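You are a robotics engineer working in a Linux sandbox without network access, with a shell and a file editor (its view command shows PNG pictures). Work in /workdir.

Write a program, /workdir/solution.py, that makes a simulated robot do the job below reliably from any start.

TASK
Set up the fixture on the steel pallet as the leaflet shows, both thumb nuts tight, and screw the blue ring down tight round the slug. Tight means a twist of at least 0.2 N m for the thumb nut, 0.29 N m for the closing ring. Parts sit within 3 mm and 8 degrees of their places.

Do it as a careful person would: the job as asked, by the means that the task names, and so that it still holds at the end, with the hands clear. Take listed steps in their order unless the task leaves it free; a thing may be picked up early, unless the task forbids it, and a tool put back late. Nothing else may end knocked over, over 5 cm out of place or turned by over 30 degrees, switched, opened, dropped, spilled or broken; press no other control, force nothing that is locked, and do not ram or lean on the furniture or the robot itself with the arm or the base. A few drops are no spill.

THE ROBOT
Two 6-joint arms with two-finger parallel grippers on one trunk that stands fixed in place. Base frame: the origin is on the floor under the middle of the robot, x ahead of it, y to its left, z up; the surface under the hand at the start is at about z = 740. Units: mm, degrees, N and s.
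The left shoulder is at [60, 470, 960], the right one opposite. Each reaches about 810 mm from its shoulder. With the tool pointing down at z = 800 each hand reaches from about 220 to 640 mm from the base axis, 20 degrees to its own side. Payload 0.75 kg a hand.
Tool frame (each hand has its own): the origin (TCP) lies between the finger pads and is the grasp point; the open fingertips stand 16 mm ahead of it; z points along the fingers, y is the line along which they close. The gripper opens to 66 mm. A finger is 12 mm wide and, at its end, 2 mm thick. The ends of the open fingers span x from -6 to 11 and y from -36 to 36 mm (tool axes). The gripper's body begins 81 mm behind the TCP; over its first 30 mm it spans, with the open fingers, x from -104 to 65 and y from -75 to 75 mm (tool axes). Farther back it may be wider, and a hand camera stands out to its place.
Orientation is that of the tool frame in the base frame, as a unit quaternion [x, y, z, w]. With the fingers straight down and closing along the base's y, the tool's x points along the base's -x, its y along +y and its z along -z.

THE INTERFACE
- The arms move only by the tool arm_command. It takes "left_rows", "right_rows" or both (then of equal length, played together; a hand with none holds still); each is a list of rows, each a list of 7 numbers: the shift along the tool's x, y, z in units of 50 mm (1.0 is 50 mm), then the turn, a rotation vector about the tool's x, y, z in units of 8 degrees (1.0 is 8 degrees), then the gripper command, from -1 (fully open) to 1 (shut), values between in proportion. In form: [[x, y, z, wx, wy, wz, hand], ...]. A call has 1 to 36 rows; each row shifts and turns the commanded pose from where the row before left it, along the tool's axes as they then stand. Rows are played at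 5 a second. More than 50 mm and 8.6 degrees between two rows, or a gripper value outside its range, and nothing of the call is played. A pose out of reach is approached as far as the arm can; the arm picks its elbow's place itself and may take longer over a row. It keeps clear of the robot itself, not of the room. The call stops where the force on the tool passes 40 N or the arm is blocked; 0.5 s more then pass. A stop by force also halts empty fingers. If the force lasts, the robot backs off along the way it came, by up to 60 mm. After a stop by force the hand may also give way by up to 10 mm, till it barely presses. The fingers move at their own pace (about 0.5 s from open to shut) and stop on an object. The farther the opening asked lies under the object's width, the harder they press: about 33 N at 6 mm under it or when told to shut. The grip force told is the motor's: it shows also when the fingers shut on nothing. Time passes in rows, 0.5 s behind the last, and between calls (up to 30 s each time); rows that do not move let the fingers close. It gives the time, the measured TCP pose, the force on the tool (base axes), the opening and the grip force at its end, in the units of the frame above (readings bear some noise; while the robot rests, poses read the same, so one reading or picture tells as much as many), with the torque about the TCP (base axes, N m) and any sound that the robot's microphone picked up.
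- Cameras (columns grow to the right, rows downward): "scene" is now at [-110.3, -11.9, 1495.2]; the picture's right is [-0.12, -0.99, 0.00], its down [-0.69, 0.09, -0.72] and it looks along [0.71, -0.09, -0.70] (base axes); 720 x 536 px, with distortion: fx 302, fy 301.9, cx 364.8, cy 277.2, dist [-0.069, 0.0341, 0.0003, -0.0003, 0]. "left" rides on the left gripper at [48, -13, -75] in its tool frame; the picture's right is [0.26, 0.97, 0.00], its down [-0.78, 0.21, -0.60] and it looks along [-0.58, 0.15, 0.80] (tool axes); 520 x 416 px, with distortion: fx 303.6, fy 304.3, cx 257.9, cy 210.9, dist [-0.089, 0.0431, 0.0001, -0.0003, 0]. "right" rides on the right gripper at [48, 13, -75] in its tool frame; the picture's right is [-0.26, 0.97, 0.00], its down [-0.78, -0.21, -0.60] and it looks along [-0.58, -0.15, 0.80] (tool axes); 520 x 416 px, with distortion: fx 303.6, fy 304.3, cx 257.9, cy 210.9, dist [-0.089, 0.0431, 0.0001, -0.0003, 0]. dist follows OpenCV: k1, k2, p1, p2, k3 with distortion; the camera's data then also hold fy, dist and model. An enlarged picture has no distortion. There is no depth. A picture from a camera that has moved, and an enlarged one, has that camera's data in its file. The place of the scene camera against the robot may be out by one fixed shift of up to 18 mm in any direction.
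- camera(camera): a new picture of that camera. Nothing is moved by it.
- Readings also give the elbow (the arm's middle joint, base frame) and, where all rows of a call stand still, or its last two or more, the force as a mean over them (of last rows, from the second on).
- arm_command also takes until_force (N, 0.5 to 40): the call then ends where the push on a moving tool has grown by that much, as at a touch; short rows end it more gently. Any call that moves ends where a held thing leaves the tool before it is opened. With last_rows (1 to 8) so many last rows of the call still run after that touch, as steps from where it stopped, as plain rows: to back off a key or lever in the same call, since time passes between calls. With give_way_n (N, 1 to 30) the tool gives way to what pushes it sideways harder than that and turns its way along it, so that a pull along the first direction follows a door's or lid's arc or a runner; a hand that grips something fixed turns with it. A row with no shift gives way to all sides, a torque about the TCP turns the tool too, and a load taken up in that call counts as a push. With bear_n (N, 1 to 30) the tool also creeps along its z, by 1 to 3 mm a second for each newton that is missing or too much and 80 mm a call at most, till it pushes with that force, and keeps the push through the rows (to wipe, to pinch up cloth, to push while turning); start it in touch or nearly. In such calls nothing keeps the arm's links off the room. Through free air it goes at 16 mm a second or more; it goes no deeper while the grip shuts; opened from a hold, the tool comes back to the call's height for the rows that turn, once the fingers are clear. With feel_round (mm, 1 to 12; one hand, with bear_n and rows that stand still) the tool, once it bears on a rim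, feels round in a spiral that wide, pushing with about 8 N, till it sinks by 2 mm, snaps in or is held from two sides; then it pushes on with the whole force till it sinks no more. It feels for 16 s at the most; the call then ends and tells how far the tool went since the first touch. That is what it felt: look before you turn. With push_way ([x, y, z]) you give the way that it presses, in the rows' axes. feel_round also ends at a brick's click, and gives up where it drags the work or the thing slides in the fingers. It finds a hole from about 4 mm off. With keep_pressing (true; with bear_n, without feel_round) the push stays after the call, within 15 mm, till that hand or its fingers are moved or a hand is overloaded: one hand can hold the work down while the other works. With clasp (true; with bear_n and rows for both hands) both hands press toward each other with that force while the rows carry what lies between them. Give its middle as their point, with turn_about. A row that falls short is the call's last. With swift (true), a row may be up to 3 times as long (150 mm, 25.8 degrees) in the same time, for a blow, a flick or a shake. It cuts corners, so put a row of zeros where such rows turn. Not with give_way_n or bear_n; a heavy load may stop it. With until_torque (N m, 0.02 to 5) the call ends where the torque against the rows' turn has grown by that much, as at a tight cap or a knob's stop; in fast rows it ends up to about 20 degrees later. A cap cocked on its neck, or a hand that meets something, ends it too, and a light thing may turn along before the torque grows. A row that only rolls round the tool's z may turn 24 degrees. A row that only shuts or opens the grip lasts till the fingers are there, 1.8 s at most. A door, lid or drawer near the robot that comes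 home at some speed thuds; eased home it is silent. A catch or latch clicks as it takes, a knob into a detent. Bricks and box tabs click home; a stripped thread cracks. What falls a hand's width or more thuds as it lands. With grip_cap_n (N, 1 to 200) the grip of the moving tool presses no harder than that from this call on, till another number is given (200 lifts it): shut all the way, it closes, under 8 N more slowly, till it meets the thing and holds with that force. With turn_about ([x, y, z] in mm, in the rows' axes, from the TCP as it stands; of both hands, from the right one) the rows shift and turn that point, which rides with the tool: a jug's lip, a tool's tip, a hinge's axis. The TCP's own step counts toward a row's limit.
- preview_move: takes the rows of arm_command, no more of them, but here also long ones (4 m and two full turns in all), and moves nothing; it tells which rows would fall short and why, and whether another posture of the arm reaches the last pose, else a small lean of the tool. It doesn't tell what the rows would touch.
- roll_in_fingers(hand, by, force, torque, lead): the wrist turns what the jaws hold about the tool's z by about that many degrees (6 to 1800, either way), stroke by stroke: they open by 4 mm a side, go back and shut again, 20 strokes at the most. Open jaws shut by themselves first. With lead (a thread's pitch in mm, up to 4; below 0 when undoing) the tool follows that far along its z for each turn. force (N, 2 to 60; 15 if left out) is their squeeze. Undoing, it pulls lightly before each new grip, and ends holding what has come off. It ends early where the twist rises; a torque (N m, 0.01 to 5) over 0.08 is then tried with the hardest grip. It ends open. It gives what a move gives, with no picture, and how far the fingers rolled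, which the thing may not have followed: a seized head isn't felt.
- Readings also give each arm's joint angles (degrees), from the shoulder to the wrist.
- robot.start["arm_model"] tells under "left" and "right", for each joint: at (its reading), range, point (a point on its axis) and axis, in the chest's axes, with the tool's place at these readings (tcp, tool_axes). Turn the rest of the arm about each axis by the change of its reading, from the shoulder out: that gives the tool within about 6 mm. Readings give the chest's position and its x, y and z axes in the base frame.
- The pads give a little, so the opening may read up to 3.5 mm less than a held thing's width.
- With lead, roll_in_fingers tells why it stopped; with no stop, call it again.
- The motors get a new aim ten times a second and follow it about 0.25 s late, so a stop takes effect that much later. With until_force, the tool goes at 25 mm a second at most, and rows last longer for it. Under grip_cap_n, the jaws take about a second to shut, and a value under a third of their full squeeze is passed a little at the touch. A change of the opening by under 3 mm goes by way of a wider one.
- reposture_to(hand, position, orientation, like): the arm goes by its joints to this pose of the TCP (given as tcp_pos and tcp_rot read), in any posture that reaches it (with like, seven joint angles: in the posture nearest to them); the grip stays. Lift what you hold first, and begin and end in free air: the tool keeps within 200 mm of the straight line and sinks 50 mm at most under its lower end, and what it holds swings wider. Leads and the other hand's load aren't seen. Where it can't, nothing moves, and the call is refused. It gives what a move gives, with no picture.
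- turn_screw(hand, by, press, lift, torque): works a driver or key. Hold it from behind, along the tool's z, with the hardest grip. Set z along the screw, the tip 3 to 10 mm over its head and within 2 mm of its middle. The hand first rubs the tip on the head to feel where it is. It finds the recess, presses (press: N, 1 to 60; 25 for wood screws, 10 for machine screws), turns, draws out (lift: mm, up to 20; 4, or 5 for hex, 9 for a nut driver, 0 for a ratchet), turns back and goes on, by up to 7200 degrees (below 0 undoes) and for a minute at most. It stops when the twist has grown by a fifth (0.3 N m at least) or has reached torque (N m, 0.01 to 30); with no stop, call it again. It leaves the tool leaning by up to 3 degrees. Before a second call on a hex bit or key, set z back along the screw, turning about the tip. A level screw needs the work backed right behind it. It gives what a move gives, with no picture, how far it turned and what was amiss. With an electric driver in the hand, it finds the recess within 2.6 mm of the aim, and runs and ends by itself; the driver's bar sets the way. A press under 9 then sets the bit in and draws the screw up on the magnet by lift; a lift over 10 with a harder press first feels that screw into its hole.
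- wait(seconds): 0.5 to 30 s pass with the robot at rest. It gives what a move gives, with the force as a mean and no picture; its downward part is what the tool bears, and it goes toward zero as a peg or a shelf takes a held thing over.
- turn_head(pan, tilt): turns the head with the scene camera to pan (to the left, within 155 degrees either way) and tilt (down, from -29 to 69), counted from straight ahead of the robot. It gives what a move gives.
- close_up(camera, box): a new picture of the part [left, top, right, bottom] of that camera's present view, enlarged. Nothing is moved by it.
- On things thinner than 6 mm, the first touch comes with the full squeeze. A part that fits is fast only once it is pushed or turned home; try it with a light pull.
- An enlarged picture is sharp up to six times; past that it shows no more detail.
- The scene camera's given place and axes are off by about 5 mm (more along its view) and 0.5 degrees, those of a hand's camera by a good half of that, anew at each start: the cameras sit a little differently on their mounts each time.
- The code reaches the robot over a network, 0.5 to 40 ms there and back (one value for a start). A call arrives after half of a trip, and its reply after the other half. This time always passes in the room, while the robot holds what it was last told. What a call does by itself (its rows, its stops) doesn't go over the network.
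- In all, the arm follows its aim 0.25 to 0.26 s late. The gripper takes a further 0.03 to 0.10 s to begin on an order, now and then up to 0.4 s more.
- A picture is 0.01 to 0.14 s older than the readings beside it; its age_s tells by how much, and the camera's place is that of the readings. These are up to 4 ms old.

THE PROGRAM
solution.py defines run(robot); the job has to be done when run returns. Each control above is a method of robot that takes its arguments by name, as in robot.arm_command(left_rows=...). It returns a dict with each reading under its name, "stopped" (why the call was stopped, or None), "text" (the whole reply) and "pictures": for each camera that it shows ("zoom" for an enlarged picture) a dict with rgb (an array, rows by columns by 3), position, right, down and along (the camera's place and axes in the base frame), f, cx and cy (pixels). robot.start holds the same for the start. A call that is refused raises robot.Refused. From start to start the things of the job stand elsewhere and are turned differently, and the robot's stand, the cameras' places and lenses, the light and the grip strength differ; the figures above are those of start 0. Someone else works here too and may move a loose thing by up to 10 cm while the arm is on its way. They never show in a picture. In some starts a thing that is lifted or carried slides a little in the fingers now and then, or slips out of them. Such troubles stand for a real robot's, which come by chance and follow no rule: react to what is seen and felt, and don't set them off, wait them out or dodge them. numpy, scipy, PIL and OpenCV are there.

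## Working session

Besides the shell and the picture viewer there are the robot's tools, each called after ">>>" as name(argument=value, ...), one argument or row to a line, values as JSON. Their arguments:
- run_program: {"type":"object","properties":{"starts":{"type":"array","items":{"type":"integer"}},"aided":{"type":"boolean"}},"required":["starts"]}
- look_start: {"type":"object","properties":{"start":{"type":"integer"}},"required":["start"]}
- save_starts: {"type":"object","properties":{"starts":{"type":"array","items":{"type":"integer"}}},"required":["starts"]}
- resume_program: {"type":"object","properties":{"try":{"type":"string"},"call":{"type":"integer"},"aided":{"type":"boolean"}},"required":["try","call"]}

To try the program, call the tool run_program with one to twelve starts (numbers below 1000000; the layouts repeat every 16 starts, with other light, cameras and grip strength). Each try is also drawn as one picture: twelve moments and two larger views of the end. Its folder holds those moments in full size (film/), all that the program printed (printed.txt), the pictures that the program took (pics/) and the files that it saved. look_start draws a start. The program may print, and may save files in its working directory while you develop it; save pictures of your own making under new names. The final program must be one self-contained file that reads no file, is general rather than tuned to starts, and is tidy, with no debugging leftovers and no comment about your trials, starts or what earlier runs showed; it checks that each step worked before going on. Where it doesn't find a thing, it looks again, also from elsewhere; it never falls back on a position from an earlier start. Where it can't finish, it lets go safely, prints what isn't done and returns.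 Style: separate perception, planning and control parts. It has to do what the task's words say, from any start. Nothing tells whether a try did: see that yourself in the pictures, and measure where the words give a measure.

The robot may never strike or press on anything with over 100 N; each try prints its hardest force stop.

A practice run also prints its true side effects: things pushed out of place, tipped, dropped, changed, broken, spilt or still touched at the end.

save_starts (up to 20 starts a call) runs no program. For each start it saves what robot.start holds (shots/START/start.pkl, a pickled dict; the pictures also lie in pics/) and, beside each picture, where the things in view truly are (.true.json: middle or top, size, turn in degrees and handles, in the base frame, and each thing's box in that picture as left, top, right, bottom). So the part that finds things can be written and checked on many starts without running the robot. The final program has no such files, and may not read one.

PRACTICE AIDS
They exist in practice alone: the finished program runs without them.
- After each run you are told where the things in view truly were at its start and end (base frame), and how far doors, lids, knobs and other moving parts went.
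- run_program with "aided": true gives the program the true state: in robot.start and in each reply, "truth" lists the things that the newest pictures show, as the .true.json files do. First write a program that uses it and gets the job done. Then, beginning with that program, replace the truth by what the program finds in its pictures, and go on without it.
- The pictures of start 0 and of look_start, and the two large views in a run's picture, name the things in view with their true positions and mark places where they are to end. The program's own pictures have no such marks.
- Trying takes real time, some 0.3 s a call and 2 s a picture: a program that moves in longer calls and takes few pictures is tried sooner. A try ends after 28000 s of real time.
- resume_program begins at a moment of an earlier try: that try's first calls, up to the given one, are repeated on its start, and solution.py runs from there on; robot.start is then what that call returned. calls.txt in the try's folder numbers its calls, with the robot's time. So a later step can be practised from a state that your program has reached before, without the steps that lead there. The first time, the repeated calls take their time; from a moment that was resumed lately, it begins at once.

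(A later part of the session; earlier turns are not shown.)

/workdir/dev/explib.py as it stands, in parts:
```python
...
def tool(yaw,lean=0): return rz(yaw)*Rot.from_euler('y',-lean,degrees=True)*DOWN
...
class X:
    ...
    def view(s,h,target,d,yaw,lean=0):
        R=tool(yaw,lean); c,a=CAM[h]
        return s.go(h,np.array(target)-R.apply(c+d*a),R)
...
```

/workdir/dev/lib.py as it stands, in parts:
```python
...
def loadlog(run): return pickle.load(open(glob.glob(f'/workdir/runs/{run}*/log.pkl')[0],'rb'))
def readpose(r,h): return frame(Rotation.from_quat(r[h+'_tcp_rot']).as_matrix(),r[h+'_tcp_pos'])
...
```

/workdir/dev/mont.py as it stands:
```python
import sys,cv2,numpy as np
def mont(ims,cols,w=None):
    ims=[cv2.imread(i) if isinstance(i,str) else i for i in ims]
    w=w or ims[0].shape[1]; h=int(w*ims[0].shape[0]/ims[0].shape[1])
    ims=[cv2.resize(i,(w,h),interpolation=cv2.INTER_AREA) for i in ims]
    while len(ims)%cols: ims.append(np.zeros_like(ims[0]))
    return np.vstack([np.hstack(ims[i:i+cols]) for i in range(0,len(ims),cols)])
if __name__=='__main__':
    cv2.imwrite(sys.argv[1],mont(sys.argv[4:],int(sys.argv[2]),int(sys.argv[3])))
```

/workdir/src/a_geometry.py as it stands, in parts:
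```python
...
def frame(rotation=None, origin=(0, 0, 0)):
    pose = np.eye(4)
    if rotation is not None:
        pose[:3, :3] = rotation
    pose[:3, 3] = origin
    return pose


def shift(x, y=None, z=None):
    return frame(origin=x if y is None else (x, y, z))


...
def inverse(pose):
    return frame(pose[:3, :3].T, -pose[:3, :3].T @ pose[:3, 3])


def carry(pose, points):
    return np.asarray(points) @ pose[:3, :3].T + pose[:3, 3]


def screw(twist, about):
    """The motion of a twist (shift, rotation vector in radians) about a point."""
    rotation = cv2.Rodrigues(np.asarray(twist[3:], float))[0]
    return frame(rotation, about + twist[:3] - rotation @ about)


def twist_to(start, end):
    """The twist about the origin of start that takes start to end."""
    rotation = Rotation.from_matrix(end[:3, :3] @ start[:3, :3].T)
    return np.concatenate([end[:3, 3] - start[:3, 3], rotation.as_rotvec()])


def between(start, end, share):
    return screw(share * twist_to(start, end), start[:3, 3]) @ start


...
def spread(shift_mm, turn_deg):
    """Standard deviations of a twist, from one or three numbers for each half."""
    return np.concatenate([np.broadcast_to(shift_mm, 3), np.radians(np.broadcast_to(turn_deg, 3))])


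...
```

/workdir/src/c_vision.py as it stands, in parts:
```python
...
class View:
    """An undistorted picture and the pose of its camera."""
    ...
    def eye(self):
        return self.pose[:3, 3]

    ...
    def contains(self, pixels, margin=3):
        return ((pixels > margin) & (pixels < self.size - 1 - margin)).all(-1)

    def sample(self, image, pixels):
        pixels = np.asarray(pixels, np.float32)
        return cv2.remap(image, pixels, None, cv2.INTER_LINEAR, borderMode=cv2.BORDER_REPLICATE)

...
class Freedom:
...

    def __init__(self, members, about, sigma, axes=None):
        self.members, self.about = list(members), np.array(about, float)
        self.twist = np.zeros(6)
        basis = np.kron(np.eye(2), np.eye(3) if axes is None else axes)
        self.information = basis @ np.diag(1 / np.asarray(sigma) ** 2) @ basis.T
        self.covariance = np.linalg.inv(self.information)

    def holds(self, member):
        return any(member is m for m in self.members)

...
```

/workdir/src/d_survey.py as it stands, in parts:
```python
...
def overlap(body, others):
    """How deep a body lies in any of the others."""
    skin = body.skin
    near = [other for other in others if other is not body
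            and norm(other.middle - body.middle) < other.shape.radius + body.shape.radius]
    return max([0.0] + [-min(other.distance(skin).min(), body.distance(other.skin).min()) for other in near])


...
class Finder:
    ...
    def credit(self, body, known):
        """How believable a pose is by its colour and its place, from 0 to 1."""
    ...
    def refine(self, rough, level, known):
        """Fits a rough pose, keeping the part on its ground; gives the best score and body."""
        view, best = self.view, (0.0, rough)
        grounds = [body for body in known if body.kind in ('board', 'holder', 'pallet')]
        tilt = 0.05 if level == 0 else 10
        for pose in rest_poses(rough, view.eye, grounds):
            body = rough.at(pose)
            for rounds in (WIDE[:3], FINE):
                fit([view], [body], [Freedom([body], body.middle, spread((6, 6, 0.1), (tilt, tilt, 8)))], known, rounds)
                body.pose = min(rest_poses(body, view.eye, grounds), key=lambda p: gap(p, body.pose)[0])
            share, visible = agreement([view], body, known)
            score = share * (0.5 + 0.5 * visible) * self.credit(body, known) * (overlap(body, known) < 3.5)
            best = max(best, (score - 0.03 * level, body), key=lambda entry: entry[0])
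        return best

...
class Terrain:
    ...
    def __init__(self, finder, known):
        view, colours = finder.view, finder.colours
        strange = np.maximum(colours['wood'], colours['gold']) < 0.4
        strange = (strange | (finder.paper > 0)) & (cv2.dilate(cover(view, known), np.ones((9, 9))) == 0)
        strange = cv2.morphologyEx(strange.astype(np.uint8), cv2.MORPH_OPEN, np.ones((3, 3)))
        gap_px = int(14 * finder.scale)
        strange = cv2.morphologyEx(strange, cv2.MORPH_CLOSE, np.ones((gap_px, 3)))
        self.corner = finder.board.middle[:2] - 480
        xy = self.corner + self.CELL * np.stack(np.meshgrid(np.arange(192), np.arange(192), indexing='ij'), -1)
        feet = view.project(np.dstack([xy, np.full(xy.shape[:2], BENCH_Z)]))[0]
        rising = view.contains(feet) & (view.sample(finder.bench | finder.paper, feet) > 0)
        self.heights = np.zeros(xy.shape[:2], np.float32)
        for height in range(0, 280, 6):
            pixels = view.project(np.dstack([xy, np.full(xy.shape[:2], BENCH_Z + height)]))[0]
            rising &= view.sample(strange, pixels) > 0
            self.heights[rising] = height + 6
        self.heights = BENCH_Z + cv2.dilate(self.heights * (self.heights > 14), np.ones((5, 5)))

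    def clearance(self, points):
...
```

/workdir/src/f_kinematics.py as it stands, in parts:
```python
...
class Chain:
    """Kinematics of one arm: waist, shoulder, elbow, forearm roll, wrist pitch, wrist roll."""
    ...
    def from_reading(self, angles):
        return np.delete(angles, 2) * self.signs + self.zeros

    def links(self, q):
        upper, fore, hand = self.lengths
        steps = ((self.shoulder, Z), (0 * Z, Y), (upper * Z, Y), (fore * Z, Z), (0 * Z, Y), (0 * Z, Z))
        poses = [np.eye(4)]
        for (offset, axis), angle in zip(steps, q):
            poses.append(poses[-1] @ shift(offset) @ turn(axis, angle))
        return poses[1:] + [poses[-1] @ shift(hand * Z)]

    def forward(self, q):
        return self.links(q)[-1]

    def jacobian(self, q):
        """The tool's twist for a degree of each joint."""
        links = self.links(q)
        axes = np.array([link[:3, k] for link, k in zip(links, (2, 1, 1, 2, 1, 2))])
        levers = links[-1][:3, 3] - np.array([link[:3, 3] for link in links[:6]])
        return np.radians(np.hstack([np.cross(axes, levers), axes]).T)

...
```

View /workdir/v/a.png

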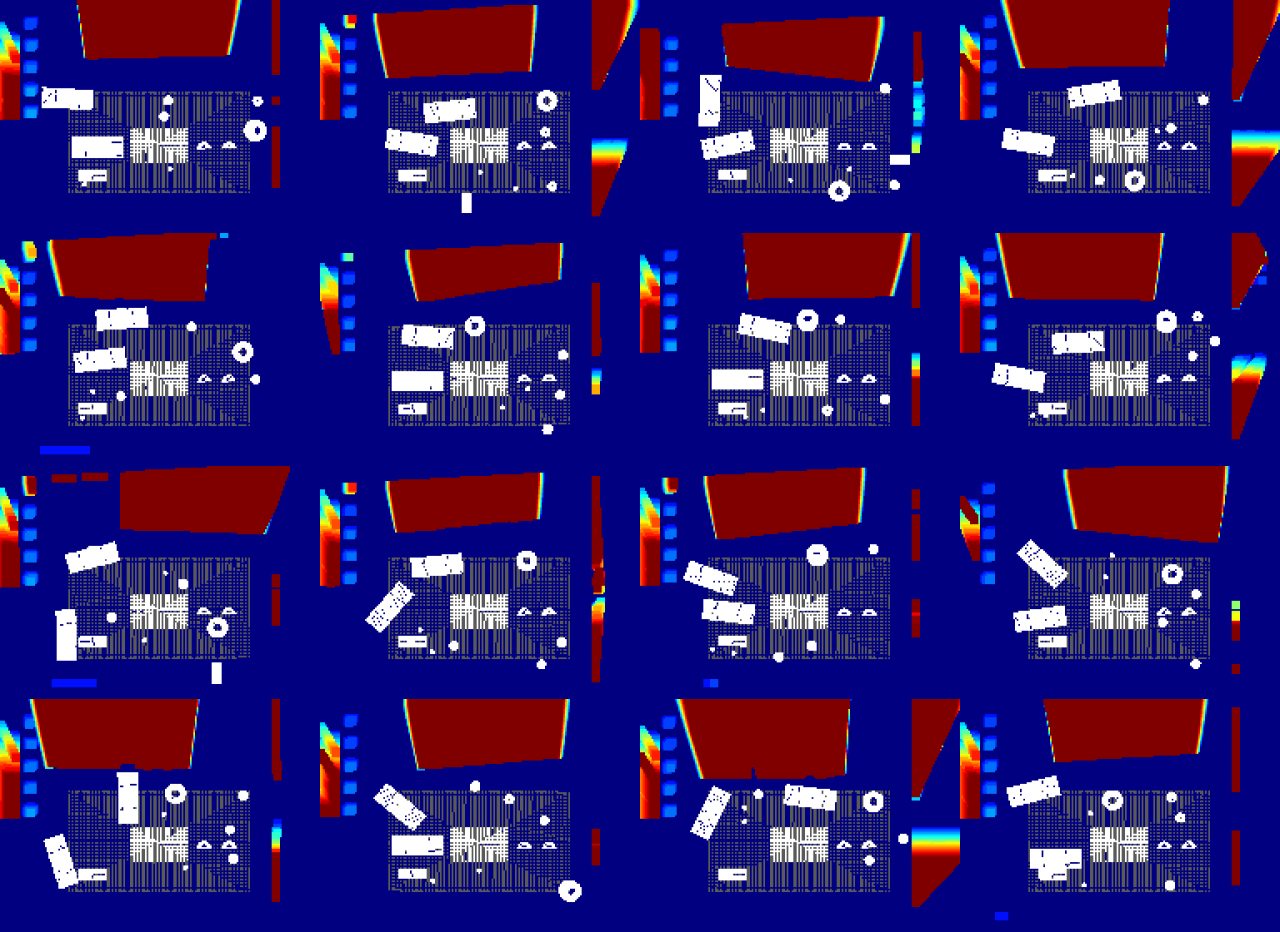

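```bash
cd /workdir && python3 - <<'EOF'
p='src/d_survey.py'; s=open(p).read()
s=s.replace("""        strange = np.maximum(colours['wood'], colours['gold']) < 0.4
""","""        strange = (np.maximum(colours['wood'], colours['gold']) < 0.4) & (cv2.erode(finder.bench, np.ones((15, 15))) > 0)
""")
s=s.replace("""        rising = view.contains(feet) & (view.sample(finder.bench | finder.paper, feet) > 0)
""","""        rising = view.contains(feet)
""")
s=s.replace("""        self.heights = BENCH_Z + cv2.dilate(self.heights * (self.heights > 14), np.ones((5, 5)))
""","""        tall = cv2.dilate(self.heights * (self.heights > 14), np.ones((3, 3)))
        inward = cv2.distanceTransform((tall > 0).astype(np.uint8), cv2.DIST_L2, 3) * self.CELL
        self.heights = BENCH_Z + np.minimum(tall, 10 + 3.5 * inward)
""")
s=s.replace("score = share * (0.5 + 0.5 * visible) * self.credit(body, known) * (overlap(body, known) < 3.5)","score = share * visible / (0.75 + 0.25 * visible) * self.credit(body, known) * (overlap(body, known) < 3.5)")
open(p,'w').write(s)

p='src/c_vision.py'; s=open(p).read()
old=s[s.index("    def __init__(self, members, about"):s.index("    def holds")]
new='''    def __init__(self, members, about, sigma, axes=None):
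        self.members, self.about = list(members), np.array(about, float)
        self.twist = np.zeros(6)
        basis = np.kron(np.eye(2), np.eye(3) if axes is None else axes)
        self.covariance = basis @ (np.diag(sigma ** 2) if sigma.ndim == 1 else sigma) @ basis.T
        self.information = np.linalg.inv(self.covariance)

'''
s=s.replace(old,new); open(p,'w').write(s)
EOF
cat > src/g_arm.py <<'EOF'


class Calibration:
    """A Kalman filter for where a tool truly is, given its joint readings.

    Its state holds joint offsets, the joints' sag under the arm's own weight, a shift of the
    arm's base and a twist of the tool.
    """

    def __init__(self, chain):
        self.chain = chain
        self.state = np.zeros(21)
        sigma = np.r_[[0.5, 0.6, 0.8, 1.5, 2.0, 2.0], [0.3, 0.3, 0.5, 0.8, 0.8, 0.3], [10, 10, 4], spread(1.0, 0.5)]
        self.covariance = np.diag(sigma ** 2)

    def leverage(self, q):
        """How hard a weight at the hand bends each joint, about 1 at the most."""
        return -self.chain.jacobian(q, back=90)[2] / np.radians([1, 550, 300, 110, 110, 1e6])

    def pose(self, q):
        bent = q + self.state[:6] + self.state[6:12] * self.leverage(q)
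        return shift(self.state[12:15]) @ self.chain.forward(bent) @ screw(self.state[15:], 0 * Z)

    def solve(self, pose):
        """The joint readings at which the tool is truly at this pose."""
        bent = self.chain.solve(shift(-self.state[12:15]) @ pose @ inverse(screw(self.state[15:], 0 * Z)))
        q = bent - self.state[:6]
        return q - self.state[6:12] * self.leverage(q)

    def sensitivity(self, q):
        joints = self.chain.jacobian(q)
        return np.hstack([joints, joints * self.leverage(q), np.eye(6)[:, :3], np.kron(np.eye(2), self.pose(q)[:3, :3])])

    def doubt(self, q):
        """The covariance of the tool's pose."""
        rows = self.sensitivity(q)
        return rows @ self.covariance @ rows.T + np.diag(spread(0.1, 0.03) ** 2)

    def learn(self, q, twist, covariance):
        """Takes in what a fit found, which began from doubt(q)."""
        before = self.doubt(q)
        gain = self.covariance @ self.sensitivity(q).T @ np.linalg.inv(before)
        self.state = self.state + gain @ twist
        self.covariance = self.covariance - gain @ (before - covariance) @ gain.T

    def loosen(self, variances):
        """Lets the joint offsets wander, as they do with travel and load."""
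        self.covariance[range(6), range(6)] += variances


class Arm:
    """One soft arm. Friction makes each joint trail its aim by a play, which the aims make up for."""

    PLAY = np.array([0.18, 1.15, 0.5, 0.18, 0.3, 0.18])
    FULL_OPENING = 66.0

    def __init__(self, link, side):
        self.link, self.side = link, side
        self.chain = Chain(link.reading['arm_model'][side], link.CHEST)
        self.calibration = Calibration(self.chain)
        self.play = self.PLAY.copy()
        self.q = self.read_joints(link.reading)
        self.aim, self.way = self.q.copy(), np.zeros(6)
        self.opening = self.FULL_OPENING
        self.load = self.hold = None

    # ---- state

    def read_joints(self, reading):
        """Joint angles from the coarse joint readings and the finer reading of the tool's pose."""
        q = self.chain.from_reading(reading[f'{self.side}_joint angles'])
        pose = frame(Rotation.from_quat(reading[f'{self.side}_tcp_rot']).as_matrix(), reading[f'{self.side}_tcp_pos'])
        weights = 1 / spread(0.06, 0.04)
        rows = np.vstack([self.chain.jacobian(q) * weights[:, None], np.eye(6) / 0.04])
        return q + np.linalg.lstsq(rows, np.r_[twist_to(self.chain.forward(q), pose) * weights, np.zeros(6)])[0]

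    def refresh(self):
        q = self.read_joints(self.link.reading)
        self.calibration.loosen(0.0006 * np.abs(q - self.q) + 0.003 * np.minimum(np.abs(q - self.q), 1.0))
        self.q = q
        self.carry_load()

    def carry_load(self):
        if self.load:
            self.load.pose = self.pose @ self.hold

    @property
    def pose(self):
        return self.calibration.pose(self.q)

    @property
    def width(self):
        return self.link.reading[f'{self.side}_gripper_width']

    # ---- motion

    def rows(self, aims):
        """Rows of arm_command that take the aim through these joint angles."""
        poses = [self.chain.forward(aim) for aim in [self.aim] + aims]
        rows = []
        for start, end in zip(poses, poses[1:]):
            distance, angle = gap(start, end)
            count = int(max(distance / 48, angle / 7.8)) + 1
            stops = [between(start, end, k / count) for k in range(count + 1)]
            for a, b in zip(stops, stops[1:]):
                twist = twist_to(np.eye(4), inverse(a) @ b)
                rows.append([*map(float, twist / spread(50.0, 8.0)), 1 - 2 * self.opening / self.FULL_OPENING])
        return rows

    def follow(self, path, rest=1, touching=False, **options):
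        """Takes the joints through a path, a row for each point; gives why it stopped early, if it did."""
        start, way, aim, turned = self.q, self.way.copy(), self.aim, self.q.copy()
        aims, moving = [], np.zeros(6, bool)
        for q in path:
            ahead = np.where(way == 0, np.abs(q - turned) > 0.02, way * (q - turned) > 0.02)
            back = way * (q - turned) < -0.04
            way = np.where(ahead | back, np.sign(q - turned), way)
            turned = np.where(ahead | back, q, turned)
            moving |= ahead | back
            aim = np.where(moving, q + way * self.play, aim)
            aims.append(aim)
        rows, stopped = self.rows(aims + [aim] * rest), None
        while rows and not stopped:
            stopped = self.link.call('arm_command', **{f'{self.side}_rows': rows[:36]}, **options)['stopped']
            rows = rows[36:]
        self.aim, self.way = aim, way
        if stopped:
            self.forget_aim()
        elif not touching:
            slid = moving & (np.abs(self.q - start) > 0.06)
            self.aim = np.where(slid, self.q + way * self.play, aim.clip(self.q - self.play, self.q + self.play))
        return stopped

    def forget_aim(self):
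        self.aim, self.way = self.q.copy(), np.zeros(6)

    def line(self, goal, step, start=None):
        """The joints' path for a straight move of the tool, gentle at both ends."""
        start = self.pose if start is None else start
        distance, angle = gap(start, goal)
        return [self.calibration.solve(between(start, goal, share)) for share in eased(max(distance / step, angle / 5))]

    def move(self, goal, step=25.0, **options):
        return self.follow(self.line(goal, step), **options)

    def trim(self, goal, point, tolerance, tries=4):
        """Brings the tool to a pose, judged at a point that rides with it, by as few joints as will do."""
        for attempt in range(tries + 1):
            pose = self.pose
            at = np.eye(6)
            at[:3, 3:] = np.cross(carry(pose, point) - pose[:3, 3], np.eye(3))
            miss, rows = at @ twist_to(pose, goal) / tolerance, at @ self.chain.jacobian(self.q) / tolerance[:, None]
            if np.abs(miss).max() < 1 or attempt == tries:
                return np.abs(miss).max() < 1
            options = []
            for chosen in np.array(list(itertools.product((0, 1), repeat=6))[1:]):
                used = rows * chosen
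                change = np.linalg.solve(used.T @ used + 0.3 * np.eye(6), used.T @ miss)
                slip = chosen * (0.02 + self.play * np.where(change * self.way < 0, 0.15, 0.03))
                options.append((((miss - used @ change) ** 2).sum() + ((rows * slip) ** 2).sum(), change))
            self.follow([self.q + min(options, key=lambda option: option[0])[1]])

    def set_opening(self, opening, **options):
        self.opening = float(np.clip(opening, 0, self.FULL_OPENING))
        self.link.call('arm_command', **{f'{self.side}_rows': self.rows([self.aim])}, **options)


def eased(count):
    """Shares of a move of so many full steps, with shorter steps at both ends."""
    steps = np.ones(max(int(np.ceil(count)), 1))
    if count > 1.5:
        steps = np.r_[0.45, np.ones(int(np.ceil(count - 1.2))), 0.55, 0.2]
    return np.cumsum(steps) / steps.sum()


class Link:
    """The robot, with its latest reading and both arms."""

    CHEST = np.array([0.0, 0.0, 960.0])

    def __init__(self, robot):
        self.robot, self.reading = robot, robot.start
        self.arms = [Arm(self, side) for side in ('left', 'right')]

    def call(self, name, **arguments):
        self.reading = getattr(self.robot, name)(**arguments)
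        for arm in self.arms:
            arm.refresh()
        return self.reading

    def close_up(self, camera, box):
        return View(self.robot.close_up(camera=camera, box=[int(round(edge)) for edge in box])['pictures']['zoom'])
EOF
python3 - <<'EOF'
p='/workdir/src/f_kinematics.py'; s=open(p).read()
s=s.replace('''    def jacobian(self, q):
        """The tool's twist for a degree of each joint."""''','''    def jacobian(self, q, back=0.0):
        """The twist for a degree of each joint, at a point so far behind the TCP."""''')
s=s.replace("levers = links[-1][:3, 3] - np.array","levers = carry(links[-1], -back * Z) - np.array")
open(p,'w').write(s)
EOF
cd dev && cat > t11.py <<'EOF'
from lib import *
L=loadlog('007'); st=L[0][2]
class R: start=st
k=Link(R); a=k.arms[1]
print(a.chain.lengths,a.chain.limits,a.chain.shoulder,st['chest position'])
for n,kw,r in L[1:60]:
    if 't' in r:
        for a in k.arms[1:]:
            q0=a.chain.from_reading(r['right_joint angles']); q=a.read_joints(r); tw=twist_to(a.chain.forward(q0),readpose(r,'right'))
            print(q0,(q-q0),tw[:3],np.degrees(tw[3:]),r['chest position'])
print([ (k,v) for k,v in L[6][2]['pictures']['zoom'].items() if k!='rgb'] if 'zoom' in L[6][2].get('pictures',{}) else L[6][0])
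import timeit; print(timeit.timeit(lambda:a.calibration.solve(a.pose),number=200)/200, timeit.timeit(lambda:a.chain.solve(np.eye(4)),number=200)/200)
EOF
python3 t11.py | cut -c1-170 | sed -n '1,14p;$p' ; python3 t11.py | tail -2
```

```text
(305.80034336148157, 300.0887535380158, 199.71447118323704) [[-175.    -92.78   -9.22 -175.   -105.   -175.  ]
 [ 175.     81.22  166.78  175.    126.    175.  ]] [  60. -470.  960.] [-0.2, -0.1, 960.2]
[41.9  23.92 71.08 -0.1  85.6  41.7 ] [-0.04  0.01  0.05  0.03  0.01  0.03] [-0.07 -0.3  -0.38] [ 0.02  0.08 -0.09] [-0.2, -0.1, 960.2]
[ 32.3    5.72  97.18   0.    77.7  -57.6 ] [ 0.01  0.04 -0.01 -0.01 -0.04 -0.  ] [ 0.15  0.12 -0.18] [-0.   -0.02  0.02] [-0.2, -0.1, 960.2]
[ 32.3    5.62  97.28   0.    77.7  -57.6 ] [ 0.01  0.01  0.01 -0.01 -0.02 -0.01] [ 0.    0.01 -0.13] [-0.   -0.02  0.02] [-0.2, -0.1, 960.2]
[ 45.5   10.42 101.68  39.7   44.1  -68.4 ] [-0.05 -0.07 -0.    0.    0.02  0.06] [ 0.23 -0.27  0.58] [-0.03  0.02 -0.15] [-0.2, -0.1, 960.2]
[ 45.5   10.52 101.78  40.1   43.8  -68.5 ] [ 0.06 -0.01 -0.01  0.02  0.01  0.04] [-0.39  0.33  0.24] [-0.03  0.02 -0.02] [-0.2, -0.1, 960.2]
[ 45.6   10.52 101.88  40.1   43.8  -68.5 ] [-0.   -0.    0.02  0.04 -0.06  0.05] [ 0.08  0.05 -0.02] [ 0.07 -0.02 -0.19] [-0.2, -0.1, 960.2]
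[ 45.6   10.62 101.88  40.1   43.8  -68.5 ] [ 0.02 -0.03 -0.01  0.01  0.01  0.05] [-0.16  0.11  0.33] [-0.04  0.03 -0.06] [-0.2, -0.1, 960.2]
[ 14.4   -3.58 105.88   0.8   77.    13.7 ] [ 0.02 -0.02 -0.04  0.06 -0.03  0.04] [0.21 0.39 0.31] [ 0.1  -0.08 -0.07] [-0.2, -0.1, 960.2]
[ 14.2   -3.48 105.68   0.8   77.1   13.7 ] [-0.01 -0.02  0.01 -0.01  0.03 -0.01] [-0.16 -0.13  0.06] [-0.01  0.03  0.02] [-0.2, -0.1, 960.2]
[ 14.1   -3.48 105.68   0.8   77.1   13.7 ] [ 0.05 -0.02 -0.03  0.    0.04 -0.03] [-0.08  0.23  0.26] [-0.01  0.03  0.12] [-0.2, -0.1, 960.2]
[ 14.1   -3.48 105.58   0.8   77.2   13.7 ] [ 0.03 -0.01  0.01  0.   -0.04  0.01] [ 0.01  0.21 -0.05] [-0.01 -0.08  0.  ] [-0.2, -0.1, 960.2]
[ 14.1   -3.48 105.58   0.8   77.2   13.7 ] [ 0.03 -0.   -0.01  0.   -0.03  0.01] [0.11 0.21 0.05] [-0.01 -0.08  0.  ] [-0.2, -0.1, 960.2]
0.0005098740749963326 5.6147249997593464e-05
arm_command
0.0005019118800009891 5.491625499871588e-05
```

```bash
cd /workdir && sed -i 's/weights = 1 \/ spread(0.06, 0.04)/weights = 1 \/ spread(0.12, 0.06)/' src/g_arm.py && cat dev/t4.py && cat start0/pics/000_right.json && cat runs/007_start1/pics/021_zoom.json && cat dev/mont.py
```

```text
from dimfit import *
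F=dict(xp0=6.,xm0=-6.,xp1=20.,xm1=-20.,t0=2.,t1=15.,y1=0.,y0=0.,xo1=20.)
def mk(P):
    p=type('P',(),P); out={}
    for name,s in (('fa',1),('fb',-1)):
        sh=Shape(); z1=-24
        A=lambda x,y,z:np.array([x,s*y,z])
        ip0,im0,op0,om0=A(p.xp0,p.y0,16),A(p.xm0,p.y0,16),A(p.xp0,p.t0,16),A(p.xm0,p.t0,16)
        ip1,im1,op1,om1=A(p.xp1,p.y1,z1),A(p.xm1,p.y1,z1),A(p.xo1,p.t1,z1),A(p.xm1,p.t1,z1)
        sh.hull([ip0,im0,op0,om0,ip1,im1,op1,om1],bevel=1.0)
        sh.line(ip0,ip1,-s*Y,unit([1,0,.35]),step=1.5); sh.line(im0,im1,-s*Y,unit([-1,0,.35]),step=1.5); sh.line(op0,op1,unit([0,s,.3]),unit([1,0,.35]),step=1.5)
        sh.line(ip0,im0,-s*Y,Z,2,step=1); sh.line(ip0,op0,X,Z,1,step=.5)
        out[name]=sh
    return out
def toolview(pic,r,h):
    v=View(undist(pic)); v.pose=inverse(readpose(r,h))@v.pose; return v
obs=[]
L=loadlog('007'); Zs=[r for n,k,r in L if n=='close_up']
items=lambda w:[('fa',shift(0,w/2,0)),('fb',shift(0,-w/2,0))]
for z in Zs[4:7]: obs.append((toolview(z['pictures']['zoom'],z['last'],'left'),items(z['last']['left_gripper_width']),[],spread(2,.3),np.array([48,-13,-75.])))
for s in range(16):
    d=pickle.load(open(f'/workdir/shots/{s}/start.pkl','rb'))
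    for h in ('left','right'):
        v=toolview(d['pictures'][h],d,h); obs.append((v,items(d[h+'_gripper_width']),[],spread(2,.3),v.eye.copy()))
print(obs[3][0].pose,obs[4][0].pose)
P=dimfit(mk,F,['xp1','xm1','t1','xo1'],obs,4,(3,6),prior=5)
P=dimfit(mk,P,['xp1','xm1','t1','xo1','y1','t0'],obs,4,(1.5,3),prior=3)
P=dimfit(mk,P,['xp1','xm1','t1','xo1','y1','t0','y0','xp0','xm0'],obs,4,(.5,2),prior=1)
T=np.array([o[0].tw for o in obs]); print(T[:3,:3],T[3::2,:3].mean(0),T[4::2,:3].mean(0),T[3:,:3].std(0))
sh=mk(P); ims=[]
for o in obs[:6]:
    o[0].rgb=(255*(o[0].rgb/255.)**.55).astype(np.uint8); ims.append(draw(o[0],[Body(k,T,sh[k]) for k,T in o[1]])[80:330,60:460])
cv2.imwrite('/workdir/v/a.png',mont(ims,3))
{"position": [326.3, -175.5, 1094.1], "right": [0.2527, 0.9675, -0.007], "down": [0.7812, -0.1997, 0.5915], "along": [0.5708, -0.155, -0.8064], "f": 303.6, "cx": 257.9, "cy": 210.9, "fy": 304.3, "dist": [-0.089, 0.0431, 0.0001, -0.0003, 0], "model": "radial", "age_s": 0.033}{"position": [295.4, 135.2, 1071.8], "right": [0.7102, 0.704, 0.0013], "down": [0.567, -0.5731, 0.5917], "along": [0.4173, -0.4195, -0.8061], "f": 290.3, "cx": 257.6, "cy": 211.4, "age_s": 0.018}import sys,cv2,numpy as np
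def mont(ims,cols,w=None):
    ims=[cv2.imread(i) if isinstance(i,str) else i for i in ims]
    w=w or ims[0].shape[1]; h=int(w*ims[0].shape[0]/ims[0].shape[1])
    ims=[cv2.resize(i,(w,h),interpolation=cv2.INTER_AREA) for i in ims]
    while len(ims)%cols: ims.append(np.zeros_like(ims[0]))
    return np.vstack([np.hstack(ims[i:i+cols]) for i in range(0,len(ims),cols)])
if __name__=='__main__':
    cv2.imwrite(sys.argv[1],mont(sys.argv[4:],int(sys.argv[2]),int(sys.argv[3])))
```

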